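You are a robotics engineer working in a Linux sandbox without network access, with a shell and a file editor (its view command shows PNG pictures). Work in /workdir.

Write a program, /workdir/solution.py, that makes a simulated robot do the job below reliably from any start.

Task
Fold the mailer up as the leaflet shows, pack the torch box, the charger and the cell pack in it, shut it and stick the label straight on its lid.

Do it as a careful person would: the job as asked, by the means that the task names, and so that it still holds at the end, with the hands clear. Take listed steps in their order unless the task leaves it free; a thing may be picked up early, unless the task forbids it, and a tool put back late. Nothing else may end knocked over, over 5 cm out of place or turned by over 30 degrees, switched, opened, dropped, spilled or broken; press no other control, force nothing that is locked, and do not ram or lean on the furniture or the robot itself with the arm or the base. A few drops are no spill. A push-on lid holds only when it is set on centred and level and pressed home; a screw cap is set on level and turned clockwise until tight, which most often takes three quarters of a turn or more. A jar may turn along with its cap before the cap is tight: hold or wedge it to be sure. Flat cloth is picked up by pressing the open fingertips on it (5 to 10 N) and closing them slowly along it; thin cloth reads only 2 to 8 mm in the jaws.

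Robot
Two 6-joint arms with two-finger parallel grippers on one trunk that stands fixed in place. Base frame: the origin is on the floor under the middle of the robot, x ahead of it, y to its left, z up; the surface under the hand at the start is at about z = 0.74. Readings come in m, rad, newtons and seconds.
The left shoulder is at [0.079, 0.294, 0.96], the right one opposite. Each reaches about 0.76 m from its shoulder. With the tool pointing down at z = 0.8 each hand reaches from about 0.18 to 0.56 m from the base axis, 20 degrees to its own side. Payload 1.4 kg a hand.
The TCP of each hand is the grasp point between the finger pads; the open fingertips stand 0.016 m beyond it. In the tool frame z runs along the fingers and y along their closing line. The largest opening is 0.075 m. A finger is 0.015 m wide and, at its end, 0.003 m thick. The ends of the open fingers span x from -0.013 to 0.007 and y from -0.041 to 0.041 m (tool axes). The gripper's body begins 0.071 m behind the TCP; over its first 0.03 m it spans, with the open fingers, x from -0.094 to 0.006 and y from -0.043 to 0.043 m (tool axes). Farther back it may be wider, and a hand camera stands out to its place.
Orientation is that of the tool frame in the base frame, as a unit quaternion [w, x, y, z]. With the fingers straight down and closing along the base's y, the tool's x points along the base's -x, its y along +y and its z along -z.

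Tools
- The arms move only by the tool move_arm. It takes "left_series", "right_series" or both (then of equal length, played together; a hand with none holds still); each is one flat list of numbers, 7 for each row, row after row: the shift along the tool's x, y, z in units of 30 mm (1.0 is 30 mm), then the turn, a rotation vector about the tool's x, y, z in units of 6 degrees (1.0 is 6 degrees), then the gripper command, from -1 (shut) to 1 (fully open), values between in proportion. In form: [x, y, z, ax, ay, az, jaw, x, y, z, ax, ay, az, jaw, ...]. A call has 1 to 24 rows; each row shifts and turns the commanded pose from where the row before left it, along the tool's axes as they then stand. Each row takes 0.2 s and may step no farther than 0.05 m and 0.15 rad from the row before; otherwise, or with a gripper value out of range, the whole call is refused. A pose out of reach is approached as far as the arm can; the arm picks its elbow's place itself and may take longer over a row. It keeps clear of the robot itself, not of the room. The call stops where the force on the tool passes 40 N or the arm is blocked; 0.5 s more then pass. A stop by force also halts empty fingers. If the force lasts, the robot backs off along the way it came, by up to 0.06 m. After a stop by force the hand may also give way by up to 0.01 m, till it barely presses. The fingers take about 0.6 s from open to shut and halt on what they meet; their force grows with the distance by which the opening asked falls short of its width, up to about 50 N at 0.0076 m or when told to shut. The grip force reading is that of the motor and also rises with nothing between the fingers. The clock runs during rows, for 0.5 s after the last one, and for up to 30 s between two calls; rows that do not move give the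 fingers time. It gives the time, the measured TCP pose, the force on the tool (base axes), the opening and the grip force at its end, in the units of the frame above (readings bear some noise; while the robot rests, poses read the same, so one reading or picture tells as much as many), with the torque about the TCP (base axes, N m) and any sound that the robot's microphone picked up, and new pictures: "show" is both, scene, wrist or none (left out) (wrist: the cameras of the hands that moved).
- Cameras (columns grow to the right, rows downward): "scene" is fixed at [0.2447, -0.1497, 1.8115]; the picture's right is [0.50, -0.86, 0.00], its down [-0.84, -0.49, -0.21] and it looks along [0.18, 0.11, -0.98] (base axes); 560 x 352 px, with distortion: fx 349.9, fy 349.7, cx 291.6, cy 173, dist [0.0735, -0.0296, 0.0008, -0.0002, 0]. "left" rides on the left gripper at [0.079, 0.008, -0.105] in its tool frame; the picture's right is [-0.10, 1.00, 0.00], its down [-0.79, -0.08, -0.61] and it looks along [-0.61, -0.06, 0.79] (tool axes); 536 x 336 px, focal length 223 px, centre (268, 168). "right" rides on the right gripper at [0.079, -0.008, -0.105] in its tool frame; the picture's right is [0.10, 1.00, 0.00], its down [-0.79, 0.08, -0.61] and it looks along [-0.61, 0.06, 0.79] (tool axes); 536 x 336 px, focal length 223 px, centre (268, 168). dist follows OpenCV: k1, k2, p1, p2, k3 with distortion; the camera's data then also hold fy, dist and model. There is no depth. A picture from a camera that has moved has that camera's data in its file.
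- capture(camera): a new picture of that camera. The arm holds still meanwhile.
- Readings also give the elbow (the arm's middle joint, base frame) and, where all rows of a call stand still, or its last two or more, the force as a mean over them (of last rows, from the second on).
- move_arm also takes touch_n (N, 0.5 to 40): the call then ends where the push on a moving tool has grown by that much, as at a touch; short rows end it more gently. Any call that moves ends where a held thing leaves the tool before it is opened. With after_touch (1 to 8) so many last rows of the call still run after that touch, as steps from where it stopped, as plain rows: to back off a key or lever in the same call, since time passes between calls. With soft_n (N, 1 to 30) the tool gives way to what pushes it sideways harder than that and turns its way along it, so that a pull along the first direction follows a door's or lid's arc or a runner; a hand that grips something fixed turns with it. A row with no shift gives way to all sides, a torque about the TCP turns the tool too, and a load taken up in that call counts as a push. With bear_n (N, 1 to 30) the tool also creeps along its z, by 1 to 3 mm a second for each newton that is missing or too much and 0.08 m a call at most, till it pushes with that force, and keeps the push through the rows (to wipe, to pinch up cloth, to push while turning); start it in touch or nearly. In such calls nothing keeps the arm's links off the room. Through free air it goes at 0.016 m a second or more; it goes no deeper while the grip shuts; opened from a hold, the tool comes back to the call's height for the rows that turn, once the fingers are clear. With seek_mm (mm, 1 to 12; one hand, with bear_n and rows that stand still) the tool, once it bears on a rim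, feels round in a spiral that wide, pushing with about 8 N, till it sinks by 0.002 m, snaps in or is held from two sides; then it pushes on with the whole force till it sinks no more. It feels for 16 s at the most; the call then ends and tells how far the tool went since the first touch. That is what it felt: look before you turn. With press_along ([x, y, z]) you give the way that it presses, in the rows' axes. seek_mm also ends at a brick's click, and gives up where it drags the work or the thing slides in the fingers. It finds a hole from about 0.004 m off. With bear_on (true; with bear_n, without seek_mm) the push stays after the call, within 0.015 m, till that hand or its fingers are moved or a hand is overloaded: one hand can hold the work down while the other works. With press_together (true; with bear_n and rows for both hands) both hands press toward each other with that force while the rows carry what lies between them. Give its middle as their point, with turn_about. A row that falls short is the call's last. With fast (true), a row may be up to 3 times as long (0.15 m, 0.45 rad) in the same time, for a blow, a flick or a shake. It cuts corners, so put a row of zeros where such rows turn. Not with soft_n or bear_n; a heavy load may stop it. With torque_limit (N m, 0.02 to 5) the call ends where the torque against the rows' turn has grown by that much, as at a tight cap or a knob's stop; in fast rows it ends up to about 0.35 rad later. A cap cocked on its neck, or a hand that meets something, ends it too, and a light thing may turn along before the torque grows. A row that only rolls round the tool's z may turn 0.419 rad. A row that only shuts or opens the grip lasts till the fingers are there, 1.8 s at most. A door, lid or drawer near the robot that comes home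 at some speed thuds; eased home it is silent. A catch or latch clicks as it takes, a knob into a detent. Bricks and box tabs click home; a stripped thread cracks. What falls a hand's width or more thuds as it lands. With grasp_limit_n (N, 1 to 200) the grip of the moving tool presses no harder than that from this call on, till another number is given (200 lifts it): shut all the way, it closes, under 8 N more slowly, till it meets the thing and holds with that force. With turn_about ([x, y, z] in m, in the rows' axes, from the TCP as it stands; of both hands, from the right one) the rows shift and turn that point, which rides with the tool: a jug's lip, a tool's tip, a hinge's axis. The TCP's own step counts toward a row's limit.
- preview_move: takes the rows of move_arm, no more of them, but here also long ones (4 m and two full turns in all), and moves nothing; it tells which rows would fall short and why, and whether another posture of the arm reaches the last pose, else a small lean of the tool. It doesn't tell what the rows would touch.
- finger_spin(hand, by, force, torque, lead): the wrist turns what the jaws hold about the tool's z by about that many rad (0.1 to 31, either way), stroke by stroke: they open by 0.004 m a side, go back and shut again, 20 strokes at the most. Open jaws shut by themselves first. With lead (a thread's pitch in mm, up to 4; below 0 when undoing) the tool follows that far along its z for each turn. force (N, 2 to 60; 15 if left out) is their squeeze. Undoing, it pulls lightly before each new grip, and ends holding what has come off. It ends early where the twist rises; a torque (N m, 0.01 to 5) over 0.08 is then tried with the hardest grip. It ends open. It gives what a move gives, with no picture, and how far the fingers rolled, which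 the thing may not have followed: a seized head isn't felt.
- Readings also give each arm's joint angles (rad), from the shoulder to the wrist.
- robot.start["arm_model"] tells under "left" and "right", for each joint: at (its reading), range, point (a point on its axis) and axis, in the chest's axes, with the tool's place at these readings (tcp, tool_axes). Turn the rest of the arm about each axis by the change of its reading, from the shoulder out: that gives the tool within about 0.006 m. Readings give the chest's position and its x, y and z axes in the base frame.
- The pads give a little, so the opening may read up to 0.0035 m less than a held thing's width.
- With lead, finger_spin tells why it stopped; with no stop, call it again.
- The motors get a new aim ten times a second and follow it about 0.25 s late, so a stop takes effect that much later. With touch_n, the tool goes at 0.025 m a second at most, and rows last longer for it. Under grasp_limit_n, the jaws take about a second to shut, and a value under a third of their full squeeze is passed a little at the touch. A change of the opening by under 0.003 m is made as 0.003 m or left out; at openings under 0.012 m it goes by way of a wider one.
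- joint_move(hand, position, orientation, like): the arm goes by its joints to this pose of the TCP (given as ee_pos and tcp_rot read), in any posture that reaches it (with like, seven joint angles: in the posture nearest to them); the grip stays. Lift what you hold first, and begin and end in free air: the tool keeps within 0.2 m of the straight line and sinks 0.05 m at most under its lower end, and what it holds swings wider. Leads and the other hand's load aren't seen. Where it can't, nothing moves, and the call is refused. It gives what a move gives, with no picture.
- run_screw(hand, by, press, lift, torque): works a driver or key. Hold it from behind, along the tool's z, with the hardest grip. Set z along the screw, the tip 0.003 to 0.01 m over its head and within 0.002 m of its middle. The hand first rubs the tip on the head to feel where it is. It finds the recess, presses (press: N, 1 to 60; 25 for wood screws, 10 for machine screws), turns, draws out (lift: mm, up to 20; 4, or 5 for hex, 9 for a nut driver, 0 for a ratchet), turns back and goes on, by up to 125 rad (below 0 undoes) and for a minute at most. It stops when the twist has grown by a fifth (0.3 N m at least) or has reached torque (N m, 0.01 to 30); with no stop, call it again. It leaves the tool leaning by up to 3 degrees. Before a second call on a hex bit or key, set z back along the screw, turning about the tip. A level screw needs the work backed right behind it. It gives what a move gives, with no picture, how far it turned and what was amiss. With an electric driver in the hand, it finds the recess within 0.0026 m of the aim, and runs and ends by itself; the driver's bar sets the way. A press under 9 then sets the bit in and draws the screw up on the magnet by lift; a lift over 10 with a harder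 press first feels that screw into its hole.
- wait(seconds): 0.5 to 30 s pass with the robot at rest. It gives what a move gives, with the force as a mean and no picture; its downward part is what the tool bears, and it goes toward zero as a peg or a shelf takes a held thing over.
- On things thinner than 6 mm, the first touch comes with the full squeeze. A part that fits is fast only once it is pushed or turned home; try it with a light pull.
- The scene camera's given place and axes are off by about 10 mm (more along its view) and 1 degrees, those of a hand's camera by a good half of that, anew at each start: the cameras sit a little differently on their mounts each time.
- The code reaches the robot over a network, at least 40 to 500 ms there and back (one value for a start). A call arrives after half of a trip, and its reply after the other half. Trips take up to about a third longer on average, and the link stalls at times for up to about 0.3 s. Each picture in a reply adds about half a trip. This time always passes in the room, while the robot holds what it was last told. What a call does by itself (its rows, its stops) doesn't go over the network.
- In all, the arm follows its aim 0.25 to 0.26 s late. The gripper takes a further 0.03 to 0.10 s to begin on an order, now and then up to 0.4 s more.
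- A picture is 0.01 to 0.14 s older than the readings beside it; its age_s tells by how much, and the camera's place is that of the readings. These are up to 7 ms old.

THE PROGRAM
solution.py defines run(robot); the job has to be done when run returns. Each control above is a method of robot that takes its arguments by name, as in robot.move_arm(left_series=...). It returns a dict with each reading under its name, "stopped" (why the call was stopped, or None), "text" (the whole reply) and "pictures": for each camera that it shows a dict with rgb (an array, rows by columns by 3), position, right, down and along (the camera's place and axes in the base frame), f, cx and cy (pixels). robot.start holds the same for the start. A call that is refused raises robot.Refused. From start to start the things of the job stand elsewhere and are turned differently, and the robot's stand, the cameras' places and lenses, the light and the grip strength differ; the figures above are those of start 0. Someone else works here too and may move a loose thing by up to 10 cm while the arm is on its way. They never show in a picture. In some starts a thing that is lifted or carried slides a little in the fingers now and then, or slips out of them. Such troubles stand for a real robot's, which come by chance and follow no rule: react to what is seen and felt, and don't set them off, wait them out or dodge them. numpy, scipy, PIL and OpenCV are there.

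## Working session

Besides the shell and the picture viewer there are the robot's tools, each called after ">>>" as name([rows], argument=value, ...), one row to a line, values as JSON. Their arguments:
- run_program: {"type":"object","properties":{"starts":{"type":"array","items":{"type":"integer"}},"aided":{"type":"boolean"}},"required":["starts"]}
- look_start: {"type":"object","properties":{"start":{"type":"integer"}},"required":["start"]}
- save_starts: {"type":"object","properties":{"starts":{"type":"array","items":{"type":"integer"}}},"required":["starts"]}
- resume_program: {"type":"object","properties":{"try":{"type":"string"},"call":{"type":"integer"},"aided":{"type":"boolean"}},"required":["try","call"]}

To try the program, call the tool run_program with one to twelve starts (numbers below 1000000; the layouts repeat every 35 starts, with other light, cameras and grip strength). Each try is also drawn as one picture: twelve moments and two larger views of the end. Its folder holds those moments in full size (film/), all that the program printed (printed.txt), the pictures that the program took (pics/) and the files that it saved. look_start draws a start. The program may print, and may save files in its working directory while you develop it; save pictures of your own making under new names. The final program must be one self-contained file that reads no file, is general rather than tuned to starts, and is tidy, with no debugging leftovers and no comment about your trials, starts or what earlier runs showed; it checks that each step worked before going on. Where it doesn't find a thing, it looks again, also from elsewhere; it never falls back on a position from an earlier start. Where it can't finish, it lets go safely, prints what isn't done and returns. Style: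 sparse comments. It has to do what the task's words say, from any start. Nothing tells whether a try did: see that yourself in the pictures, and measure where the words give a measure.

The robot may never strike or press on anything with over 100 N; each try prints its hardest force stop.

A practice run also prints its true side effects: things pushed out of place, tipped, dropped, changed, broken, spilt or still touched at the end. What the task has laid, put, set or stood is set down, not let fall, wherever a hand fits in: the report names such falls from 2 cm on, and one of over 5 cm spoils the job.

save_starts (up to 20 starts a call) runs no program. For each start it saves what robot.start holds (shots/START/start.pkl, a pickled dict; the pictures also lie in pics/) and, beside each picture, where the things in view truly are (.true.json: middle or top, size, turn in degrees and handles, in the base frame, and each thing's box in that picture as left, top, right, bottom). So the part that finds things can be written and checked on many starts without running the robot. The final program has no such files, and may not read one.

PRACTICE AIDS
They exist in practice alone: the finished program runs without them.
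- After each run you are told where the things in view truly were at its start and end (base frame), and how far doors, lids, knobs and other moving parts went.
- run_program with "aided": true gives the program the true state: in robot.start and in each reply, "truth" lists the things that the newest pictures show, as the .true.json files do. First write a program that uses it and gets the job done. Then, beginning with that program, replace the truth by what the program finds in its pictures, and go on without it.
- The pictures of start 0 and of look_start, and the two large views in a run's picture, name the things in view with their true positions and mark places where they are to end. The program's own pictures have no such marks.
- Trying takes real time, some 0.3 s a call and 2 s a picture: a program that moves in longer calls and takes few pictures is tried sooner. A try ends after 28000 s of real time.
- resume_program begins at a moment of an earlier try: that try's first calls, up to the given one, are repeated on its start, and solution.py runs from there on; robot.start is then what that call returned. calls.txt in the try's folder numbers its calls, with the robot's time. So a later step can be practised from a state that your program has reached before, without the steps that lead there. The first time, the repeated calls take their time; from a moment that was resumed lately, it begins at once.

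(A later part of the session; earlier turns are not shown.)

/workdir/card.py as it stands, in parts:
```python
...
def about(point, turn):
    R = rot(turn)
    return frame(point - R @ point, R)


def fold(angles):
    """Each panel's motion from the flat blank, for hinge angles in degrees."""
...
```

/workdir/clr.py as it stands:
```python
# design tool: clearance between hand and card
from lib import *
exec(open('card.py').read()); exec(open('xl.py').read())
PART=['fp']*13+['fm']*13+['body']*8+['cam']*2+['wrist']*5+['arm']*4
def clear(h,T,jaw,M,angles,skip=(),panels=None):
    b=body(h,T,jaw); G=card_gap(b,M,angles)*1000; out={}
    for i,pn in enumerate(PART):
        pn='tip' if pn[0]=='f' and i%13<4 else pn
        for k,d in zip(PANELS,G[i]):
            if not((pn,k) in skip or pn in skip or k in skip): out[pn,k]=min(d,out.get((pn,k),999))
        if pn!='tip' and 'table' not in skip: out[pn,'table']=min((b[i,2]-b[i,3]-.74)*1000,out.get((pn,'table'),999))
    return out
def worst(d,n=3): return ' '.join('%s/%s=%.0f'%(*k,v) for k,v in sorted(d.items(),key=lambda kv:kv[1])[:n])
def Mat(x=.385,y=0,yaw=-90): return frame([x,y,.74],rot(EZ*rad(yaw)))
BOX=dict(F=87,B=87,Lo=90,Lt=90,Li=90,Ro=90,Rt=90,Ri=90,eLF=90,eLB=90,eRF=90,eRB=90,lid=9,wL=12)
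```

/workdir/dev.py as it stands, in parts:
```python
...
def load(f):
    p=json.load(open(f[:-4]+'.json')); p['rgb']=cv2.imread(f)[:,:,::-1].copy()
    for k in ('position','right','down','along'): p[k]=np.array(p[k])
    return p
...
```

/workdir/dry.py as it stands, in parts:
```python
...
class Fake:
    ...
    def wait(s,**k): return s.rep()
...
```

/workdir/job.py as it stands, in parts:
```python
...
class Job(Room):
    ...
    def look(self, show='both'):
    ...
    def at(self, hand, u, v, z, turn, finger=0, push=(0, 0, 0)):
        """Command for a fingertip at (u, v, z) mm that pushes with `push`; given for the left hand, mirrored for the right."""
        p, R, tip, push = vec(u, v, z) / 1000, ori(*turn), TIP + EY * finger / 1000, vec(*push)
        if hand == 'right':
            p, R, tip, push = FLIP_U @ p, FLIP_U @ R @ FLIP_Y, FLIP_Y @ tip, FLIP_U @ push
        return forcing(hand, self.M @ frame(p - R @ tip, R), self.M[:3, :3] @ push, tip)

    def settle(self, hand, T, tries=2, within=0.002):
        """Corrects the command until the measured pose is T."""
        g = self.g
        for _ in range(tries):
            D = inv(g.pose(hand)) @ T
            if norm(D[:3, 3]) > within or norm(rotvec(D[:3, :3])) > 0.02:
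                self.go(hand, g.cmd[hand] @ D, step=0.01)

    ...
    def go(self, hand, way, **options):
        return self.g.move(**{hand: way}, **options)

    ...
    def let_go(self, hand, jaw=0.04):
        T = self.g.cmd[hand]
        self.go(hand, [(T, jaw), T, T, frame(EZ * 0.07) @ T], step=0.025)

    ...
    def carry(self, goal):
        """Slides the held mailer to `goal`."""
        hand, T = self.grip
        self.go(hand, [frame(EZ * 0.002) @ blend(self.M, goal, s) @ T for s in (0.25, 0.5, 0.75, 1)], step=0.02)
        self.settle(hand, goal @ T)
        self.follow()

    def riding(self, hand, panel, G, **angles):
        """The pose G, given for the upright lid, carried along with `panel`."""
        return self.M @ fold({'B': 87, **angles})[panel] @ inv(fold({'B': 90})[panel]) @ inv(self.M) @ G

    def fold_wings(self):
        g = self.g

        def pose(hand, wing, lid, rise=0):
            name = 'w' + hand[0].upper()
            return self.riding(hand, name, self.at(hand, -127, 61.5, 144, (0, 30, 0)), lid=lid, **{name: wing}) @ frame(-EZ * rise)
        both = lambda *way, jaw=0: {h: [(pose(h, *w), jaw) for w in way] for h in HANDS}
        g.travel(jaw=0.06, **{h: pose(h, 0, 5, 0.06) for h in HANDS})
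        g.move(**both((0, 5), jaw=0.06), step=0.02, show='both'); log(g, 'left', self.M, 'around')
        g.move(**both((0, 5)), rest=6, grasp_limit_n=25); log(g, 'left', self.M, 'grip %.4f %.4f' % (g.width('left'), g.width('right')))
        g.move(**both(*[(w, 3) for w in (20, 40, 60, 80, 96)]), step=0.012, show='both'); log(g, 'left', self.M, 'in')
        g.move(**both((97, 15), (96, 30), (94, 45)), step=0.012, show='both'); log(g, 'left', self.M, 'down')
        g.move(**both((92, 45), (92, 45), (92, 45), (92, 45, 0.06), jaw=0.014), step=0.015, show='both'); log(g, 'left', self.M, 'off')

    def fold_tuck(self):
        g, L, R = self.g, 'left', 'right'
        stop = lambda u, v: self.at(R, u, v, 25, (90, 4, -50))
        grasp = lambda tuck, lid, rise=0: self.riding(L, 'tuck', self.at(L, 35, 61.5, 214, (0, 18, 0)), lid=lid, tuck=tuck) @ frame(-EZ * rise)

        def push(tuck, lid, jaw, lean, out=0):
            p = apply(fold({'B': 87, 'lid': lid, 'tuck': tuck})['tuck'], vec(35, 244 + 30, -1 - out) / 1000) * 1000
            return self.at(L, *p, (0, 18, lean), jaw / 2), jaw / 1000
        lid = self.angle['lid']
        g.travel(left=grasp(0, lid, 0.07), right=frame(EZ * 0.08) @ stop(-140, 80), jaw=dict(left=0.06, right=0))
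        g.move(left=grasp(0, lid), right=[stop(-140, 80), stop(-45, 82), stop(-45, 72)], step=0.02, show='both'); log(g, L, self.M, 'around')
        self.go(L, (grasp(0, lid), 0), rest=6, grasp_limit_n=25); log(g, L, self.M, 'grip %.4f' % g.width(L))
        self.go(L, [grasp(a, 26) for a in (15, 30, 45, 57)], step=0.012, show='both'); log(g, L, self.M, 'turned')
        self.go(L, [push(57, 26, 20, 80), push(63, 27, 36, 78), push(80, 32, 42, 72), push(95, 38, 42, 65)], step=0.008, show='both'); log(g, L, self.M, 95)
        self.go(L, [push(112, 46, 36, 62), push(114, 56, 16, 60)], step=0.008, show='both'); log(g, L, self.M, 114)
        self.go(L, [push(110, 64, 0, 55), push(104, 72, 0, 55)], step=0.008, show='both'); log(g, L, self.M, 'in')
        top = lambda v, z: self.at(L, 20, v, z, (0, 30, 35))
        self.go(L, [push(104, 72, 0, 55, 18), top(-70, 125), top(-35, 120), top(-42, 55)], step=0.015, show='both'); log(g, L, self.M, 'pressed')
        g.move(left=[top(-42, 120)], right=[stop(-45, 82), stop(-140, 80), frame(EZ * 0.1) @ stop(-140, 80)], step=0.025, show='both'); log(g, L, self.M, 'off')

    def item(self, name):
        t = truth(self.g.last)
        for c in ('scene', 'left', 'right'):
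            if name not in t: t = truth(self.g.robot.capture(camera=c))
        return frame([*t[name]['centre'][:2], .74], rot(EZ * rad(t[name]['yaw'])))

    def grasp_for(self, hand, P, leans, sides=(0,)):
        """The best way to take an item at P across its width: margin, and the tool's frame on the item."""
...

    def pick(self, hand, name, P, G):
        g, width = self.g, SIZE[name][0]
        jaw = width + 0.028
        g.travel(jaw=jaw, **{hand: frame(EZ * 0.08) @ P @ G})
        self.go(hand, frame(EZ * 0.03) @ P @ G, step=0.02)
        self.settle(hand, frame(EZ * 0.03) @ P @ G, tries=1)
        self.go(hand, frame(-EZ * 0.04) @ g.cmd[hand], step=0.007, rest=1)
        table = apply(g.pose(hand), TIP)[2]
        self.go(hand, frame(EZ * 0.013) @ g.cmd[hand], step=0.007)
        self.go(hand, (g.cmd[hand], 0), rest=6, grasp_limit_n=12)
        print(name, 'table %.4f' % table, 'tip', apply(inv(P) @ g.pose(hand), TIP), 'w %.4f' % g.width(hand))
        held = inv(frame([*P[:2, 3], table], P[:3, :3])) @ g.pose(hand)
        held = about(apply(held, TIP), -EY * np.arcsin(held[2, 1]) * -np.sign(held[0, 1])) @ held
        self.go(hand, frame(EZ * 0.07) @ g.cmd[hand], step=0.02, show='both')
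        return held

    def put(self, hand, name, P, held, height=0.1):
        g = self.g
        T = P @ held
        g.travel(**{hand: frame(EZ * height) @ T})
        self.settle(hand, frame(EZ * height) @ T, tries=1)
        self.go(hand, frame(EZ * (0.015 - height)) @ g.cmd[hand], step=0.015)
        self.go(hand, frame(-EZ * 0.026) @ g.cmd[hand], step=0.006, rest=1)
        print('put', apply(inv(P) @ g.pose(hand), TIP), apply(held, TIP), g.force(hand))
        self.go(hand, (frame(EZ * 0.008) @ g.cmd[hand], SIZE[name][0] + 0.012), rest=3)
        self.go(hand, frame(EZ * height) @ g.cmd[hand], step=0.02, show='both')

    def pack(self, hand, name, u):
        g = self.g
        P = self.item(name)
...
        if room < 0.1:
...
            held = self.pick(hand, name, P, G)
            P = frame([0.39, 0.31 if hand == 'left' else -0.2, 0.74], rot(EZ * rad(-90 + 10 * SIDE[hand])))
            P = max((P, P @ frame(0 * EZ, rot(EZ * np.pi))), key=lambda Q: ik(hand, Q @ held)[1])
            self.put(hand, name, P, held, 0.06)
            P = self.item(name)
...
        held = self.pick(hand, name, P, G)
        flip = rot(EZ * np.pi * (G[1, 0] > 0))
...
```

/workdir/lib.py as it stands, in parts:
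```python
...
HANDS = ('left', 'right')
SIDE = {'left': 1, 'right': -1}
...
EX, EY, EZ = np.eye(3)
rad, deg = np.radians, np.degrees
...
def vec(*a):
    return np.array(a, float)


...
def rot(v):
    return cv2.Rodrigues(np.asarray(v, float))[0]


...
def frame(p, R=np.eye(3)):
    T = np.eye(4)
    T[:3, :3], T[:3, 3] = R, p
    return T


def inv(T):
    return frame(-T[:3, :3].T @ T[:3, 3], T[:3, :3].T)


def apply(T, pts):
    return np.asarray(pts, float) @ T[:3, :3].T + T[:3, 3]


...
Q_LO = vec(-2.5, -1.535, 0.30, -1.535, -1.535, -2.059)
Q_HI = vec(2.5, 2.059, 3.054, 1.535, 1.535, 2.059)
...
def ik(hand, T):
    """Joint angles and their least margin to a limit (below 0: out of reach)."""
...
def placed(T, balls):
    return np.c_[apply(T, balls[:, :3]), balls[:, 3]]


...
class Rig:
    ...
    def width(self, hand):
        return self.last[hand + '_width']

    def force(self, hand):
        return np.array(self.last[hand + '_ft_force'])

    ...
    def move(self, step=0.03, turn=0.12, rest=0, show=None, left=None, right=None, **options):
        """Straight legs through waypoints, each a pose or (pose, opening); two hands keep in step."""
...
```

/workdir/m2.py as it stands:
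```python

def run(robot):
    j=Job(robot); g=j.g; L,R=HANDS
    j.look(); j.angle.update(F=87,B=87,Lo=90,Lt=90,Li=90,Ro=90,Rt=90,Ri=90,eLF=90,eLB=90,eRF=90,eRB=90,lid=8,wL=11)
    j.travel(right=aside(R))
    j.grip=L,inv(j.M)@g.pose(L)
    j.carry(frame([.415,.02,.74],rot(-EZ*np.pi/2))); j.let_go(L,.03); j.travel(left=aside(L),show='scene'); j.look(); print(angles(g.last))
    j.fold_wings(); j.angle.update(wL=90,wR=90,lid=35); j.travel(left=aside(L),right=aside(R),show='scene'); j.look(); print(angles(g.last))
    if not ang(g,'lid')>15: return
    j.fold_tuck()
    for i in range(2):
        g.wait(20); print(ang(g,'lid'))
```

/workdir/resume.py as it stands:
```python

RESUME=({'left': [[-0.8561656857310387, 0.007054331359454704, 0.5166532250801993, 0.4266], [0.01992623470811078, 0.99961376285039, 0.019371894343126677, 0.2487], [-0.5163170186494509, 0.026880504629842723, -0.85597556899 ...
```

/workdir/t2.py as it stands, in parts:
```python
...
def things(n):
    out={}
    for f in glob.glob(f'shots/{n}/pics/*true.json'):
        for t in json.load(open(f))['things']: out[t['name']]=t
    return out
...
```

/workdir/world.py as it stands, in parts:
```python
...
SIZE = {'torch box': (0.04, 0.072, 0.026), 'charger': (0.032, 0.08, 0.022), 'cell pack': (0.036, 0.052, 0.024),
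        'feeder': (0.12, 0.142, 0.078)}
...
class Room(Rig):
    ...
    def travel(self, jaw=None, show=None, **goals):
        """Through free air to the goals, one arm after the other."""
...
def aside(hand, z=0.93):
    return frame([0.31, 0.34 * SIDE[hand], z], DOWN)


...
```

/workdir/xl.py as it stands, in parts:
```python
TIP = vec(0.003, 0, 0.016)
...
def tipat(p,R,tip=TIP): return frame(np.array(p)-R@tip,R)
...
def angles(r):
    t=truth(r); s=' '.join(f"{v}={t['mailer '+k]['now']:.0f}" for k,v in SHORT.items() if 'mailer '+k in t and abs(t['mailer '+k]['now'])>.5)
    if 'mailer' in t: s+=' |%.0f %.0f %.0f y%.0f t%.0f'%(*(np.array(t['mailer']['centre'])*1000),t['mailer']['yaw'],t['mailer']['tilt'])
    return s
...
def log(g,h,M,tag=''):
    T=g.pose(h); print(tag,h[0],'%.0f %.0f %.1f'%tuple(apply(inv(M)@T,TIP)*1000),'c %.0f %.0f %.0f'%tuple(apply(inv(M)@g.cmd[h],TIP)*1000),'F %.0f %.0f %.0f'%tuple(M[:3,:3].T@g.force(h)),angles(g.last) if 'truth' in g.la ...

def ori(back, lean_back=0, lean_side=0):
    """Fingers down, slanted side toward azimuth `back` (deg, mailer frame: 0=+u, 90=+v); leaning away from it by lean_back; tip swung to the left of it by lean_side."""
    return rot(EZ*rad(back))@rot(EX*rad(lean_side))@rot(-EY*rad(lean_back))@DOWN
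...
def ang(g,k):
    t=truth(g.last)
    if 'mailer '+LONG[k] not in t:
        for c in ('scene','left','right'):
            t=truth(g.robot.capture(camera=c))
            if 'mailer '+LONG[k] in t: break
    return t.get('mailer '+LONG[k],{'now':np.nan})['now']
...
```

>>> resume_program(try="070_start1", call=184, aided=true)

```text
start 1: the program ran to its end; ended at 535 s after 20 calls; force stops 0; side effects: none; picture: runs/073_start1/film.png
truly, at the start (base frame, m): mailer middle [0.411, 0.055, 0.741], turned -83.0 degrees; torch box middle [0.312, 0.351, 0.753], turned 141.0 degrees; mailer inside top [0.415, 0.055, 0.743], turned -83.0 degrees; charger middle [0.607, 0.314, 0.751], turned 164.0 degrees; cell pack middle [0.317, -0.252, 0.752], turned -79.0 degrees; label middle [0.479, -0.366, 0.815], turned -77.0 degrees; mailer right front ear middle [0.334, -0.078, 0.741], turned to -0.0 degrees (shut 90.0, open 0.0); mailer right wall top middle [0.43, -0.109, 0.741], turned to 0.0 degrees (shut 90.0, open 0.0); mailer right inner wall middle [0.434, -0.143, 0.741], turned to 0.0 degrees (shut 90.0, open 0.0); mailer right outer wall middle [0.426, -0.075, 0.741], turned to 0.0 degrees (shut 90.0, open 0.0); mailer left front ear middle [0.306, 0.166, 0.741], turned to -0.0 degrees (shut 90.0, open 0.0); mailer front wall middle [0.319, 0.044, 0.741], turned to 0.0 degrees (shut 90.0, open 0.0); mailer left outer wall middle [0.396, 0.184, 0.741], turned to 0.0 degrees (shut 90.0, open 0.0); mailer left wall top middle [0.392, 0.218, 0.741], turned to 0.0 degrees (shut 90.0, open 0.0); mailer left inner wall middle [0.388, 0.252, 0.741], turned to 0.0 degrees (shut 90.0, open 0.0); mailer right back ear middle [0.517, -0.056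, 0.741], turned to 0.0 degrees (shut 90.0, open 0.0)
truly, at the end (base frame, m): mailer middle [0.434, 0.02, 0.741], turned -92.0 degrees; torch box middle [0.312, 0.351, 0.753], turned 141.0 degrees; mailer inside top [0.438, 0.02, 0.743], turned -92.0 degrees; charger middle [0.607, 0.314, 0.751], turned 164.0 degrees; cell pack middle [0.316, -0.254, 0.752], turned -82.0 degrees; label middle [0.482, -0.361, 0.815], turned -80.0 degrees; label feeder middle [0.517, -0.355, 0.777], turned -80.0 degrees; mailer left lid wing middle [0.461, 0.114, 0.858], turned to 71.0 degrees (shut 90.0, open 0.0); black lead middle [0.374, 0.545, 0.743]; mailer left wall top middle [0.438, 0.115, 0.805], turned to 75.7 degrees (shut 90.0, open 0.0); mailer left outer wall middle [0.438, 0.119, 0.773], turned to 89.7 degrees (shut 90.0, open 0.0); mailer left inner wall middle [0.438, 0.112, 0.775], turned to 103.4 degrees (shut 90.0, open 0.0); mailer right lid wing middle [0.455, -0.078, 0.858], turned to 64.1 degrees (shut 90.0, open 0.0); black plug middle [0.486, 0.517, 0.746], turned -90.0 degrees; mailer right wall top middle [0.431, -0.075, 0.805], turned to 81.0 degrees (shut 90.0, open 0.0); mailer right outer wall middle [0.431, -0.078, 0.773], turned to 89.6 degrees (shut 90.0, open 0.0)
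truly, parts that move: mailer right front ear turns from 90 (shut) to 0 (open) degrees: -0 at the start, -0 to 89.5 on the way, 89.5 at the end; mailer right wall top turns from 90 (shut) to 0 (open) degrees: 0 at the start, 0 to 81 on the way, 81 at the end; mailer right inner wall turns from 90 (shut) to 0 (open) degrees: 0 at the start, 0 to 98.3 on the way, 98.3 at the end; mailer right outer wall turns from 90 (shut) to 0 (open) degrees: 0 at the start, 0 to 89.6 on the way, 89.6 at the end; mailer left front ear turns from 90 (shut) to 0 (open) degrees: -0 at the start, -0 to 89.8 on the way, 89.6 at the end; mailer front wall turns from 90 (shut) to 0 (open) degrees: 0 at the start, 0 to 89.4 on the way, 89.4 at the end; mailer left outer wall turns from 90 (shut) to 0 (open) degrees: 0 at the start, 0 to 90.3 on the way, 89.7 at the end; mailer left wall top turns from 90 (shut) to 0 (open) degrees: 0 at the start, 0 to 77 on the way, 75.7 at the end
Li=103 Lt=76 Lo=90 Rt=81 eLF=90 eLB=90 wL=12 wR=-1 |414 21 741 y-91 t0
around l -126 63 148.9 c -127 62 144 F -1 -0 1 Li=103 Lt=76 Lo=90 Ri=98 Rt=81 Ro=90 lid=8 tuck=-6 wL=12 wR=-1 |414 21 741 y-91 t0
grip 0.0022 0.0024 l -126 63 147.0 c -127 62 144 F -1 0 1 Li=103 Lt=76 Lo=90 Ri=98 Rt=81 Ro=90 lid=6 tuck=-6 wL=1 wR=1 |404 20 749 y-91 t7
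in l -79 33 154.0 c -83 25 144 F -1 -3 -0 Li=103 Lt=76 Lo=90 Ri=98 Rt=81 Ro=90 F=89 lid=10 tuck=-6 wL=94 wR=94 |409 21 755 y-92 t12
down l -79 -12 111.0 c -84 -18 97 F 1 -1 1 Li=103 Lt=76 Lo=90 Ri=98 Rt=81 Ro=90 F=89 lid=39 tuck=-6 wL=94 wR=91 |435 20 742 y-92 t0
off l -84 -73 115.6 c -85 -75 115 F 1 2 -2 Li=103 Lt=76 Ri=98 Rt=81 Ro=90 F=89 eLF=90 eRF=90 wL=71 wR=64 |434 20 741 y-92 t0
Li=103 Lt=76 Lo=90 Rt=81 eLF=90 wL=71 wR=64 |434 20 741 y-92 t0
```

```bash
cd /workdir
cat > t3.py <<'EOF'
from clr import *
A=dict(BOX,B=89,F=89,wL=62,wR=62)
for x,y in ((.415,.02),(.45,0),(.45,-.08),(.40,-.08)):
  M=Mat(x,y)
  for lid in (5,-8):
   for lean in (50,65,80,90):
    G=tipat(vec(-58,61.5,184+30)/1000,ori(0,lean,0)); s=''
    for th in (0,60,100,110,120,130):
        B=dict(A,lid=lid,tuck=th)
        T=M@fold(B)['tuck']@inv(fold({'B':90})['tuck'])@G
        q,m=ik('left',T); j=int(np.argmin(np.minimum(q-Q_LO,Q_HI-q)))
        c=clear('left',T,.003,M,B,skip=('tuck',))
        s+=' |%d:%5.2f q%d %3.0f'%(th,m,j+1,min(c.values()))
    print(x,y,lid,lean,s,worst(c,1))
EOF
python t3.py
```

```text
0.415 0.02 5 50  |0: 0.55 q4  27 |60: 0.43 q3  27 |100:-0.65 q4  15 |110:-0.83 q4  12 |120:-0.94 q4 -10 |130:-1.01 q4 -24 wrist/table=-24
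0.415 0.02 5 65  |0: 0.45 q5  26 |60: 0.47 q3  26 |100:-0.52 q4   2 |110:-0.69 q4  -0 |120:-0.81 q4  -3 |130:-0.90 q4  -6 fm/wL=-6
0.415 0.02 5 80  |0: 0.19 q5  25 |60: 0.29 q5  22 |100:-0.32 q4  -7 |110:-0.46 q4 -10 |120:-0.57 q4  -8 |130:-0.66 q4  -9 fp/wL=-9
0.415 0.02 5 90  |0: 0.06 q5  25 |60: 0.08 q5  16 |100:-0.04 q4  -6 |110:-0.06 q4  -5 |120:-0.11 q6  -6 |130:-0.28 q6  -9 fm/wL=-9
0.415 0.02 -8 50  |0: 0.11 q4  27 |60: 0.71 q3  27 |100:-0.20 q4  15 |110:-0.48 q4  12 |120:-0.68 q4   6 |130:-0.81 q4  -4 fm/wL=-4
0.415 0.02 -8 65  |0: 0.29 q5  26 |60: 0.60 q5  26 |100:-0.13 q4   2 |110:-0.36 q4  -0 |120:-0.55 q4  -3 |130:-0.68 q4  -6 fm/wL=-6
0.415 0.02 -8 80  |0: 0.16 q5  25 |60: 0.26 q5  22 |100:-0.01 q4  -7 |110:-0.18 q4 -10 |120:-0.33 q4  -8 |130:-0.45 q4  -9 fp/wL=-9
0.415 0.02 -8 90  |0: 0.05 q5  25 |60: 0.07 q5  16 |100: 0.07 q5  -6 |110: 0.05 q4  -5 |120: 0.03 q4  -6 |130:-0.05 q6  -9 fm/wL=-9
0.45 0 5 50  |0: 0.36 q4  27 |60: 0.59 q3  27 |100:-0.47 q4  15 |110:-0.65 q4  12 |120:-0.77 q4 -10 |130:-0.84 q4 -24 wrist/table=-24
0.45 0 5 65  |0: 0.46 q5  26 |60: 0.63 q3  26 |100:-0.36 q4   2 |110:-0.52 q4  -0 |120:-0.64 q4  -3 |130:-0.72 q4  -6 fm/wL=-6
0.45 0 5 80  |0: 0.21 q5  25 |60: 0.33 q5  22 |100:-0.17 q4  -7 |110:-0.29 q4 -10 |120:-0.39 q4  -8 |130:-0.47 q4  -9 fp/wL=-9
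0.45 0 5 90  |0: 0.10 q5  25 |60: 0.12 q5  16 |100: 0.08 q4  -6 |110: 0.06 q4  -5 |120:-0.11 q6  -6 |130:-0.28 q6  -9 fm/wL=-9
0.45 0 -8 50  |0:-0.09 q4  27 |60: 0.77 q6  27 |100:-0.06 q4  15 |110:-0.32 q4  12 |120:-0.51 q4   6 |130:-0.64 q4  -4 fm/wL=-4
0.45 0 -8 65  |0: 0.10 q4  26 |60: 0.63 q5  26 |100:-0.00 q4   2 |110:-0.22 q4  -0 |120:-0.39 q4  -3 |130:-0.52 q4  -6 fm/wL=-6
0.45 0 -8 80  |0: 0.17 q5  25 |60: 0.30 q5  22 |100: 0.11 q4  -7 |110:-0.05 q4 -10 |120:-0.18 q4  -8 |130:-0.28 q4  -9 fp/wL=-9
0.45 0 -8 90  |0: 0.09 q5  25 |60: 0.11 q5  16 |100: 0.11 q5  -6 |110: 0.11 q5  -5 |120: 0.11 q5  -6 |130:-0.05 q6  -9 fm/wL=-9
0.45 -0.08 5 50  |0: 0.26 q4  27 |60: 0.77 q3  27 |100:-0.29 q4  15 |110:-0.46 q4  12 |120:-0.57 q4 -10 |130:-0.64 q4 -21 wrist/table=-21
0.45 -0.08 5 65  |0: 0.49 q5  26 |60: 0.64 q4  26 |100:-0.21 q4   2 |110:-0.35 q4  -0 |120:-0.45 q4  -3 |130:-0.52 q4  -6 fm/wL=-6
0.45 -0.08 5 80  |0: 0.35 q5  25 |60: 0.49 q4  22 |100:-0.04 q4  -7 |110:-0.13 q4 -10 |120:-0.20 q4  -8 |130:-0.25 q4  -9 fp/wL=-9
0.45 -0.08 5 90  |0: 0.27 q5  25 |60: 0.32 q4  16 |100: 0.15 q4  -6 |110: 0.07 q6  -5 |120:-0.11 q6  -6 |130:-0.28 q6  -9 fm/wL=-9
0.45 -0.08 -8 50  |0:-0.17 q3  27 |60: 0.87 q6  27 |100: 0.06 q4  15 |110:-0.16 q4  12 |120:-0.34 q4   6 |130:-0.47 q4  -4 fm/wL=-4
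0.45 -0.08 -8 65  |0: 0.10 q3  26 |60: 0.81 q5  26 |100: 0.09 q4   2 |110:-0.09 q4  -0 |120:-0.23 q4  -3 |130:-0.34 q4  -6 fm/wL=-6
0.45 -0.08 -8 80  |0: 0.28 q5  25 |60: 0.48 q5  22 |100: 0.18 q4  -7 |110: 0.06 q4 -10 |120:-0.03 q4  -8 |130:-0.11 q4  -9 fp/wL=-9
0.45 -0.08 -8 90  |0: 0.25 q5  25 |60: 0.29 q5  16 |100: 0.26 q4  -6 |110: 0.23 q4  -5 |120: 0.12 q6  -6 |130:-0.05 q6  -9 fm/wL=-9
0.4 -0.08 5 50  |0: 0.51 q5  27 |60: 0.60 q3  27 |100:-0.43 q4  15 |110:-0.60 q4  12 |120:-0.72 q4 -10 |130:-0.79 q4 -20 wrist/table=-20
0.4 -0.08 5 65  |0: 0.59 q5  26 |60: 0.55 q4  26 |100:-0.35 q4   2 |110:-0.50 q4  -0 |120:-0.60 q4  -3 |130:-0.66 q4  -6 fm/wL=-6
0.4 -0.08 5 80  |0: 0.38 q5  25 |60: 0.38 q4  22 |100:-0.18 q4  -7 |110:-0.28 q4 -10 |120:-0.35 q4  -8 |130:-0.40 q4  -9 fp/wL=-9
0.4 -0.08 5 90  |0: 0.31 q5  25 |60: 0.20 q4  16 |100: 0.00 q4  -6 |110:-0.03 q4  -5 |120:-0.11 q6  -6 |130:-0.28 q6  -9 fm/wL=-9
0.4 -0.08 -8 50  |0: 0.10 q4  27 |60: 0.84 q3  27 |100:-0.06 q4  15 |110:-0.30 q4  12 |120:-0.48 q4   6 |130:-0.61 q4  -4 fm/wL=-4
0.4 -0.08 -8 65  |0: 0.38 q5  26 |60: 0.80 q3  26 |100:-0.04 q4   2 |110:-0.23 q4  -0 |120:-0.38 q4  -3 |130:-0.49 q4  -6 fm/wL=-6
0.4 -0.08 -8 80  |0: 0.31 q5  25 |60: 0.53 q5  22 |100: 0.04 q4  -7 |110:-0.08 q4 -10 |120:-0.18 q4  -8 |130:-0.25 q4  -9 fp/wL=-9
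0.4 -0.08 -8 90  |0: 0.28 q5  25 |60: 0.33 q5  16 |100: 0.12 q4  -6 |110: 0.09 q4  -5 |120: 0.06 q4  -6 |130:-0.05 q6  -9 fm/wL=-9
```

```bash
cd /workdir; python - <<'EOF'
s=open('job.py').read()
a=s.index("    def fold_wings(self):"); b=s.index("    def fold_tuck(self):")
s=s[:a]+'''    def fold_wings(self):
        g, L, R = self.g, 'left', 'right'

        def pose(hand, wing, lid, rise=0):
            name = 'w' + hand[0].upper()
            return self.riding(hand, name, self.at(hand, -124, 61.5, 146, (0, 30, 0)), lid=lid, **{name: wing}) @ frame(-EZ * rise)
        both = lambda *way, jaw=0: {h: [(pose(h, *w), jaw) for w in way] for h in HANDS}
        top = lambda lid, out=0: self.at(L, *apply(fold({'B': 88, 'lid': lid})['lid'], vec(-35, 124 + 95, -out) / 1000) * 1000, (0, 30, 15))
        lid = self.angle['lid']
        g.travel(jaw=0.05, **{h: pose(h, 5, lid, 0.06) for h in HANDS})
        g.move(**both((5, lid), jaw=0.05), step=0.02, show='both'); log(g, 'left', self.M, 'around')
        g.move(**both((5, lid)), rest=6, grasp_limit_n=25); log(g, 'left', self.M, 'grip %.4f %.4f' % (g.width('left'), g.width('right')))
        g.move(**both(*[(w, 7) for w in (20, 40, 60, 80, 94)]), step=0.012, show='both'); log(g, 'left', self.M, 'in')
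        g.move(**both((95, 15), (94, 30), (92, 44)), step=0.012, show='both'); log(g, 'left', self.M, 'down')
        self.angle.update(wL=90, wR=90, lid=38)
        leave = lambda h: [(pose(h, 90, 42), 0.014)] * 3 + [pose(h, 88, 42, 0.04), self.M @ frame(-EX * SIDE[h] * 0.06) @ inv(self.M) @ pose(h, 80, 35, 0.04)]
        self.go(L, leave(L), step=0.015, show='both'); log(g, L, self.M, 'L off')
        g.travel(left=top(25, 40), jaw=0)
        self.go(L, [top(30), top(42)], step=0.012, show='both'); log(g, L, self.M, 'top')
        self.go(R, leave(R), step=0.015, show='both'); log(g, L, self.M, 'R off')
        self.go(L, [top(55), top(70)], step=0.012, show='both'); log(g, L, self.M, 'pressed')
        self.go(L, [top(45), top(30, 40)], step=0.02)

'''+s[b:]
open('job.py','w').write(s)
EOF
sed -i 's/frame(\[.415,.02,.74\]/frame([.41,.02,.74]/; s/lid=35)/lid=45)/' m2.py
./mk.sh lib.py card.py world.py xl.py job.py m2.py resume.py; CARD=1 ANG="dict(B=88,F=88,Lo=90,Lt=90,Li=90,Ro=90,Rt=90,Ri=90,eLF=90,eLB=90,eRF=90,eRB=90,lid=16)" python dry.py .42 .02 -90 2>&1 | cut -c1-200
```

```text
built
!! call 1 ['travel:362'] {'card': 'rfm/lid=-1 rfm/tuck=0 rfp/lid=0 rfp/tuck=1'} {}
!! call 10 ['fold_wings:742'] {'card': 'rfp/tuck=-5 lfm/tuck=-5 lfp/tuck=4 rfm/tuck=4'} {}
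!! call 11 ['fold_wings:743'] {'card': 'lfm/tuck=-6 rfp/tuck=-6 lfp/tuck=2 rfm/tuck=2'} {}
!! call 14 ['fold_wings:748'] {'card': 'lfm/tuck=-8 lfm/lid=-4 lbody/tuck=-0 lfp/lid=2'} {}
!! call 16 ['fold_wings:750'] {'card': 'lbody/tuck=-15 lfp/tuck=-12 lfm/tuck=-11 lfp/lid=-8'} {}
!! call 17 ['fold_wings:751'] {'card': 'lbody/tuck=-14 lfp/tuck=-13 lfm/tuck=-10 lfp/lid=-2'} {}
!! call 22 ['fold_tuck:763'] {'card': 'rfp/lid=0 rfp/B=0 rfm/B=1 rfm/eRB=2'} {}
!! call 23 ['fold_tuck:764'] {'card': 'lfm/tuck=-5 lfp/tuck=2'} {}
!! call 24 ['fold_tuck:765'] {'card': 'lfp/tuck=-6'} {}
!! call 28 ['fold_tuck:770'] {'card': 'lfm/F=4'} {}
!! call 29 ['fold_tuck:771'] {'card': 'rfp/lid=4 rfp/B=4'} {}
calls 29
```

```bash
cd /workdir && sed -i 's/\* 1000, (0, 30, 15))/* 1000, (0, 30, -12))/' job.py && ./mk.sh lib.py card.py world.py xl.py job.py m2.py resume.py; ANG="dict(lid=16)" python dry.py .42 .02 -90 2>&1 | cut -c1-200
```

```text
built
!! call 14 ['fold_wings:747', 'travel:362'] {'left': -0.156} {'left': [-0.4, 1.18, 0.24, 1.69, -0.56, 1.11]}
!! call 15 ['fold_wings:748'] {'left': 0.011} {'left': [-0.41, 1.02, 0.56, 1.52, -0.56, 1.1]}
!! call 18 ['fold_wings:751'] {'left': -0.011} {'left': [-0.41, 1.03, 0.53, 1.55, -0.56, 1.1]}
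!! call 19 ['travel:362'] {'left': 0.025} {'left': [-0.37, 0.98, 0.62, 1.51, -0.53, 1.04]}
calls 31
```

>>> resume_program(try="070_start1", call=184, aided=true)

```text
start 1: the program ran to its end; ended at 548 s after 24 calls; force stops 0; side effects: none; picture: runs/074_start1/film.png
truly, at the start (base frame, m): mailer middle [0.411, 0.055, 0.741], turned -83.0 degrees; torch box middle [0.312, 0.351, 0.753], turned 141.0 degrees; mailer inside top [0.415, 0.055, 0.743], turned -83.0 degrees; charger middle [0.607, 0.314, 0.751], turned 164.0 degrees; cell pack middle [0.317, -0.252, 0.752], turned -79.0 degrees; label middle [0.479, -0.366, 0.815], turned -77.0 degrees; mailer right front ear middle [0.334, -0.078, 0.741], turned to -0.0 degrees (shut 90.0, open 0.0); mailer right wall top middle [0.43, -0.109, 0.741], turned to 0.0 degrees (shut 90.0, open 0.0); mailer right inner wall middle [0.434, -0.143, 0.741], turned to 0.0 degrees (shut 90.0, open 0.0); mailer right outer wall middle [0.426, -0.075, 0.741], turned to 0.0 degrees (shut 90.0, open 0.0); mailer left front ear middle [0.306, 0.166, 0.741], turned to -0.0 degrees (shut 90.0, open 0.0); mailer front wall middle [0.319, 0.044, 0.741], turned to 0.0 degrees (shut 90.0, open 0.0); mailer left outer wall middle [0.396, 0.184, 0.741], turned to 0.0 degrees (shut 90.0, open 0.0); mailer left wall top middle [0.392, 0.218, 0.741], turned to 0.0 degrees (shut 90.0, open 0.0); mailer left inner wall middle [0.388, 0.252, 0.741], turned to 0.0 degrees (shut 90.0, open 0.0); mailer right back ear middle [0.517, -0.056, 0.741], turned to 0.0 degrees (shut 90.0, open 0.0)
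truly, at the end (base frame, m): mailer middle [0.353, 0.022, 0.741], turned -72.0 degrees; torch box middle [0.312, 0.351, 0.753], turned 141.0 degrees; mailer inside top [0.357, 0.023, 0.743], turned -72.0 degrees; charger middle [0.607, 0.314, 0.751], turned 164.0 degrees; cell pack middle [0.316, -0.254, 0.752], turned -82.0 degrees; label middle [0.482, -0.361, 0.815], turned -80.0 degrees; mailer left lid wing middle [0.34, 0.113, 0.852], turned to 79.6 degrees (shut 90.0, open 0.0); mailer left wall top middle [0.323, 0.112, 0.805], turned to 76.2 degrees (shut 90.0, open 0.0); label feeder middle [0.517, -0.355, 0.777], turned -80.0 degrees; mailer left outer wall middle [0.322, 0.115, 0.773], turned to 89.7 degrees (shut 90.0, open 0.0); mailer left inner wall middle [0.324, 0.108, 0.775], turned to 103.0 degrees (shut 90.0, open 0.0); black lead middle [0.374, 0.545, 0.743]; mailer right lid wing middle [0.397, -0.06, 0.852], turned to 79.1 degrees (shut 90.0, open 0.0); mailer right wall top middle [0.383, -0.069, 0.805], turned to 81.0 degrees (shut 90.0, open 0.0); black plug middle [0.486, 0.517, 0.746], turned -90.0 degrees; mailer tuck flap middle [0.36, 0.024, 0.942], turned to -5.8 degrees (shut 90.0, open 0.0)
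truly, parts that move: mailer right front ear turns from 90 (shut) to 0 (open) degrees: -0 at the start, -0 to 89.6 on the way, 89.5 at the end; mailer right wall top turns from 90 (shut) to 0 (open) degrees: 0 at the start, 0 to 81 on the way, 81 at the end; mailer right inner wall turns from 90 (shut) to 0 (open) degrees: 0 at the start, 0 to 98.3 on the way, 98.3 at the end; mailer right outer wall turns from 90 (shut) to 0 (open) degrees: 0 at the start, 0 to 89.6 on the way, 89.6 at the end; mailer left front ear turns from 90 (shut) to 0 (open) degrees: -0 at the start, -0 to 89.8 on the way, 89.6 at the end; mailer front wall turns from 90 (shut) to 0 (open) degrees: 0 at the start, 0 to 89.4 on the way, 89.4 at the end; mailer left outer wall turns from 90 (shut) to 0 (open) degrees: 0 at the start, 0 to 90.3 on the way, 89.7 at the end; mailer left wall top turns from 90 (shut) to 0 (open) degrees: 0 at the start, 0 to 77.1 on the way, 76.2 at the end
Li=103 Lt=76 Lo=90 Rt=81 eLF=90 eLB=90 wL=12 wR=-1 |409 21 741 y-91 t0
around l -123 55 150.2 c -124 54 145 F 0 2 0 Li=103 Lt=76 Lo=90 Ri=98 Rt=81 Ro=90 lid=8 tuck=-6 wL=12 wR=-1 |409 21 741 y-91 t0
grip 0.0024 0.0024 l -123 57 149.6 c -124 54 145 F -0 0 -0 Li=103 Lt=76 Lo=90 Ri=98 Rt=81 Ro=90 lid=6 tuck=-6 wL=6 wR=6 |405 21 745 y-91 t3
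in l -79 31 154.1 c -84 22 143 F -1 -3 -0 Li=103 Lt=76 Lo=90 Ri=98 Rt=81 Ro=90 B=89 lid=8 tuck=-6 wL=93 wR=91 |412 21 748 y-92 t6
down l -80 -10 114.6 c -86 -17 102 F 0 -1 3 Li=103 Lt=76 Lo=90 Ri=98 Rt=81 Ro=90 lid=39 tuck=-6 eRF=90 wL=92 wR=89 |429 20 742 y-92 t0
L off l -156 -43 133.2 c -157 -45 133 F 1 0 -1 Lt=76 Ri=98 Rt=81 Ro=90 F=89 lid=39 tuck=-6 eLF=90 eRF=90 wL=87 wR=89 |429 20 742 y-92 t0
top l -33 17 145.7 c -35 4 138 F -0 4 2 Li=103 Rt=81 Ro=90 F=89 B=91 lid=39 tuck=-6 eRF=90 wL=87 wR=90 |428 19 741 y-91 t0
R off l -33 14 144.7 c -35 4 138 F -0 1 1 Li=103 Lt=76 Ri=98 Rt=81 Ro=90 B=91 lid=20 tuck=-6 eRF=90 wL=79 wR=78 |391 26 741 y-81 t0
pressed l -32 -19 105.6 c -35 -24 101 F 0 3 -0 Li=103 Lt=76 Rt=81 Ro=90 B=91 lid=21 tuck=-6 eRF=90 wL=80 wR=79 |353 22 741 y-72 t0
Li=103 Lt=76 Lo=90 Rt=81 eRF=90 wL=80 wR=79 |353 22 741 y-72 t0
```

```bash
cd /workdir; python - <<'EOF'
s=open('job.py').read()
a=s.index("    def pick(self")
s=s[:a]+'''    def pick(self, hand, name, P, G):
        g, size = self.g, SIZE[name]
        self.things.pop(name, None); self.held = name
        g.travel(jaw=size[0] + 0.028, **{hand: frame(EZ * 0.06) @ P @ G})
        self.go(hand, frame(EZ * 0.03) @ P @ G, step=0.02)
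        self.settle(hand, frame(EZ * 0.03) @ P @ G, tries=1)
        self.go(hand, frame(-EZ * 0.04) @ g.cmd[hand], step=0.007, rest=1)
        table = apply(g.pose(hand), TIP)[2]
        self.go(hand, frame(EZ * 0.004) @ g.pose(hand), step=0.007)
        self.go(hand, (g.cmd[hand], 0), rest=6, grasp_limit_n=12)
        print(name, 'table %.4f' % table, 'tip', apply(inv(P) @ g.pose(hand), TIP), 'w %.4f' % g.width(hand))
        held = inv(frame([*P[:2, 3], table], P[:3, :3])) @ g.pose(hand)
        held = about(apply(held, TIP), EY * np.arcsin(held[2, 1]) * np.sign(held[0, 1])) @ held
        self.load[hand] = placed(inv(held), vec(*[[0, y * (size[1] - size[0]) / 2, size[2] / 2, size[0] / 2] for y in (-1, 0, 1)]))
        self.go(hand, frame(EZ * 0.05) @ g.cmd[hand], step=0.02, show='both')
        return held

    def put(self, hand, name, P, held, height, shove=0):
        g = self.g
        T = P @ held
        start = frame(self.M[:3, 0] * shove) @ T
        g.travel(**{hand: frame(EZ * height) @ start})
        self.settle(hand, frame(EZ * height) @ start, tries=1)
        self.go(hand, frame(EZ * (0.012 - height)) @ g.cmd[hand], step=0.015)
        if shove:
            self.go(hand, frame(-self.M[:3, 0] * shove) @ g.cmd[hand], step=0.008)
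        self.go(hand, frame(-EZ * 0.018) @ g.cmd[hand], step=0.005, rest=1)
        print('put', apply(inv(P) @ g.pose(hand), TIP), apply(held, TIP), g.force(hand))
        self.go(hand, (frame(EZ * 0.003) @ g.cmd[hand], SIZE[name][0] + 0.008), rest=3)
        self.load[hand], self.held = np.zeros((0, 4)), None
        self.go(hand, frame(EZ * height) @ g.cmd[hand], step=0.02, show='both')

    def pack(self, hand, name, u, shove=0):
        g = self.g
        P = self.item(name)
        room, G = self.grasp_for(hand, P, (35, 30, 40))
        if room < 0.1:
            room, G = self.grasp_for(hand, P, (10, 0, 20, -10, 30), (0, 6, -6, 12, -12))
            held = self.pick(hand, name, P, G)
            P = frame([0.39, 0.31 if hand == 'left' else -0.2, 0.74], rot(EZ * rad(-90 + 10 * SIDE[hand])))
            P = max((P, P @ frame(0 * EZ, rot(EZ * np.pi))), key=lambda Q: ik(hand, Q @ held)[1])
            self.put(hand, name, P, held, 0.05)
            P = self.item(name)
            room, G = self.grasp_for(hand, P, (35, 30, 40))
        held = self.pick(hand, name, P, G)
        self.look()
        self.put(hand, name, self.M @ frame([u / 1000, 0.002, 0.003], rot(EZ * np.pi * (G[1, 0] > 0))), held, 0.08, shove / 1000)
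        g.travel(**{hand: aside(hand)}, show='scene'); self.look()
        print(name, 'at', apply(inv(self.M), self.item(name)[:3, 3]), angles(g.last))
'''
s=s.replace("* 1000, (0, 30, -12))","* 1000, (0, 35, -8))")
open('job.py','w').write(s)
EOF
cat > m2.py <<'EOF'

def run(robot):
    j=Job(robot); g=j.g; L,R=HANDS
    j.look(); j.angle.update(F=87,B=87,Lo=90,Lt=90,Li=90,Ro=90,Rt=90,Ri=90,eLF=90,eLB=90,eRF=90,eRB=90,lid=8,wL=11)
    j.travel(right=aside(R))
    j.grip=L,inv(j.M)@g.pose(L)
    j.carry(frame([.405,.02,.74],rot(-EZ*np.pi/2))); j.let_go(L,.03); j.travel(left=aside(L),show='scene'); j.look(); print(angles(g.last))
    j.pack(L,'torch box',-36); j.pack(L,'charger',-10,25); j.pack(R,'cell pack',37)
    print([apply(inv(j.M),j.item(n)[:3,3])[:2] for n in ('torch box','charger','cell pack')])
EOF
./mk.sh lib.py card.py world.py xl.py job.py m2.py resume.py; ANG="dict(lid=8)" python dry.py .405 .02 -90 2>&1 | cut -c1-200
```

```text
built
!! call 29 ['pack:834', 'pick:793', 'travel:362'] {'left': 0.059} {'left': [-0.13, 1.21, 0.63, 1.18, 0.69, -1.37]}
!! call 30 ['pack:834', 'pick:794'] {'left': 0.073} {'left': [-0.13, 1.21, 0.68, 1.13, 0.69, -1.37]}
!! call 34 ['pack:834', 'pick:804'] {'left': 0.074} {'left': [-0.13, 1.21, 0.68, 1.12, 0.69, -1.37]}
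!! call 55 ['pack:834', 'pick:794'] {'trunk': -0.013} {}
!! call 56 ['pack:834', 'pick:796'] {'trunk': -0.013} {}
!! call 57 ['pack:834', 'pick:798'] {'trunk': -0.013} {}
!! call 58 ['pack:834', 'pick:799'] {'trunk': -0.013} {}
!! call 59 ['pack:834', 'pick:804'] {'trunk': -0.013} {}
!! call 60 ['pack:836', 'put:811', 'travel:362'] {'trunk': 0.004} {}
calls 65
```

>>> resume_program(try="070_start1", call=184, aided=true)

```text
start 1: the program ran to its end; ended at 647 s after 74 calls; force stops 0; side effects: none; picture: runs/075_start1/film.png
truly, at the start (base frame, m): mailer middle [0.411, 0.055, 0.741], turned -83.0 degrees; torch box middle [0.312, 0.351, 0.753], turned 141.0 degrees; mailer inside top [0.415, 0.055, 0.743], turned -83.0 degrees; charger middle [0.607, 0.314, 0.751], turned 164.0 degrees; cell pack middle [0.317, -0.252, 0.752], turned -79.0 degrees; label middle [0.479, -0.366, 0.815], turned -77.0 degrees; mailer right front ear middle [0.334, -0.078, 0.741], turned to -0.0 degrees (shut 90.0, open 0.0); mailer right wall top middle [0.43, -0.109, 0.741], turned to 0.0 degrees (shut 90.0, open 0.0); mailer right inner wall middle [0.434, -0.143, 0.741], turned to 0.0 degrees (shut 90.0, open 0.0); mailer right outer wall middle [0.426, -0.075, 0.741], turned to 0.0 degrees (shut 90.0, open 0.0); mailer left front ear middle [0.306, 0.166, 0.741], turned to -0.0 degrees (shut 90.0, open 0.0); mailer front wall middle [0.319, 0.044, 0.741], turned to 0.0 degrees (shut 90.0, open 0.0); mailer left outer wall middle [0.396, 0.184, 0.741], turned to 0.0 degrees (shut 90.0, open 0.0); mailer left wall top middle [0.392, 0.218, 0.741], turned to 0.0 degrees (shut 90.0, open 0.0); mailer left inner wall middle [0.388, 0.252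, 0.741], turned to 0.0 degrees (shut 90.0, open 0.0); mailer right back ear middle [0.517, -0.056, 0.741], turned to 0.0 degrees (shut 90.0, open 0.0)
truly, at the end (base frame, m): mailer middle [0.41, 0.022, 0.741], turned -91.0 degrees; torch box middle [0.415, 0.08, 0.756], turned 83.0 degrees; mailer inside top [0.414, 0.022, 0.743], turned -91.0 degrees; charger middle [0.417, 0.03, 0.754], turned 86.0 degrees; cell pack middle [0.416, -0.025, 0.755], turned -89.0 degrees; label middle [0.482, -0.361, 0.815], turned -80.0 degrees; label feeder middle [0.517, -0.355, 0.777], turned -80.0 degrees; mailer left lid wing middle [0.463, 0.131, 0.864], turned to 11.6 degrees (shut 90.0, open 0.0); mailer left wall top middle [0.412, 0.118, 0.805], turned to 75.8 degrees (shut 90.0, open 0.0); black lead middle [0.374, 0.545, 0.743]; mailer left outer wall middle [0.412, 0.121, 0.773], turned to 89.7 degrees (shut 90.0, open 0.0); mailer left inner wall middle [0.412, 0.114, 0.775], turned to 103.4 degrees (shut 90.0, open 0.0); mailer right lid wing middle [0.463, -0.089, 0.865], turned to -1.4 degrees (shut 90.0, open 0.0); mailer right wall top middle [0.408, -0.073, 0.805], turned to 81.0 degrees (shut 90.0, open 0.0); black plug middle [0.486, 0.517, 0.746], turned -90.0 degrees; mailer right outer wall middle [0.407, -0.076, 0.773], turned to 89.6 degrees (shut 90.0, open 0.0)
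truly, parts that move: mailer right front ear turns from 90 (shut) to 0 (open) degrees: -0 at the start, -0 to 89.5 on the way, 89.5 at the end; mailer right wall top turns from 90 (shut) to 0 (open) degrees: 0 at the start, 0 to 81 on the way, 81 at the end; mailer right inner wall turns from 90 (shut) to 0 (open) degrees: 0 at the start, 0 to 98.3 on the way, 98.3 at the end; mailer right outer wall turns from 90 (shut) to 0 (open) degrees: 0 at the start, 0 to 89.6 on the way, 89.6 at the end; mailer left front ear turns from 90 (shut) to 0 (open) degrees: -0 at the start, -0 to 89.7 on the way, 89.6 at the end; mailer front wall turns from 90 (shut) to 0 (open) degrees: 0 at the start, 0 to 89.4 on the way, 89.4 at the end; mailer left outer wall turns from 90 (shut) to 0 (open) degrees: 0 at the start, 0 to 90.1 on the way, 89.7 at the end; mailer left wall top turns from 90 (shut) to 0 (open) degrees: 0 at the start, 0 to 77 on the way, 75.8 at the end
Li=103 Lt=76 Lo=90 Rt=81 eLF=90 eLB=90 wL=12 wR=-1 |405 20 741 y-91 t0
torch box table 0.7450 tip [-0.0009  0.0034  0.0082] w 0.0394
put [-0.004  -0.0001  0.0099] [-0.0009  0.0034  0.0032] [-1.5  0.9  7.3]
torch box at [-0.0411  0.0026  0.    ] Li=103 Lt=76 Lo=90 Rt=81 eLF=90 eLB=90 wL=12 wR=-1 |409 20 741 y-92 t0
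charger table 0.7529 tip [-0.0017  0.0043  0.0176] w 0.0295
   ! stopped in row 3 (left hand): the held thing left the tool; the commanded pose is now the measured one
put [-0.0035  0.0031  0.0058] [-0.0017  0.0043  0.0048] [-3.3 -1.   7.5]
charger table 0.7506 tip [0.0012 0.0022 0.0115] w 0.0312
put [-0.009  -0.0055  0.0123] [0.0012 0.0022 0.0009] [-3.   0.   6.8]
charger at [-0.0083  0.0077  0.    ] Li=103 Lt=76 Lo=90 Rt=81 eLB=90 wL=12 wR=-1 |409 23 741 y-92 t0
cell pack table 0.7383 tip [-0.0015 -0.0061  0.0015] w 0.0359
put [-0.0023 -0.0039  0.0017] [-0.0015 -0.0061  0.0032] [ 1.4 -0.1  2.3]
cell pack table 0.7486 tip [ 0.0007 -0.0033  0.0115] w 0.0359
put [-0.0058  0.001   0.0113] [ 0.0007 -0.0033  0.0029] [-1.3 -1.1  5.9]
cell pack at [0.0469 0.0068 0.    ] Li=103 Lt=76 Lo=90 Rt=81 eRF=90 wL=12 wR=-1 |410 22 741 y-91 t0
[array([-0.0581,  0.004 ]), array([-0.0081,  0.0069]), array([0.0469, 0.0068])]
```

```bash
cd /workdir; cat > m2.py <<'EOF'

def run(robot):
    j=Job(robot); g=j.g; L,R=HANDS
    j.angle.update(F=88,B=88,Lo=90,Lt=90,Li=90,Ro=90,Rt=90,Ri=90,eLF=90,eLB=90,eRF=90,eRB=90,lid=8,wL=11); j.look(); j.things={k:v for k,v in j.things.items() if k=='feeder'}
    print(angles(g.last))
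    j.fold_wings(); j.angle.update(wL=90,wR=90,lid=45); j.travel(left=aside(L),right=aside(R),show='scene'); j.look(); print(angles(g.last))
    if not ang(g,'lid')>25: return
    j.angle['lid']=ang(g,'lid')
    j.fold_tuck()
    for i in range(2):
        g.wait(20); print(ang(g,'lid'))
EOF
tail -2 runs/075_start1/calls.txt; python res.py 075_start1 258 && ./mk.sh lib.py card.py world.py xl.py job.py m2.py resume.py; ANG="dict(lid=30)" python dry.py .42 .02 -90 2>&1 | cut -c1-200
```

```text
257 642.4 s move_arm
258 647.0 s move_arm
647.0 647.0
built
!! call 9 ['fold_wings:747', 'travel:362'] {'left': 0.062} {'left': [-0.04, 0.78, 1.0, 1.47, -0.62, 1.52]}
calls 25
```

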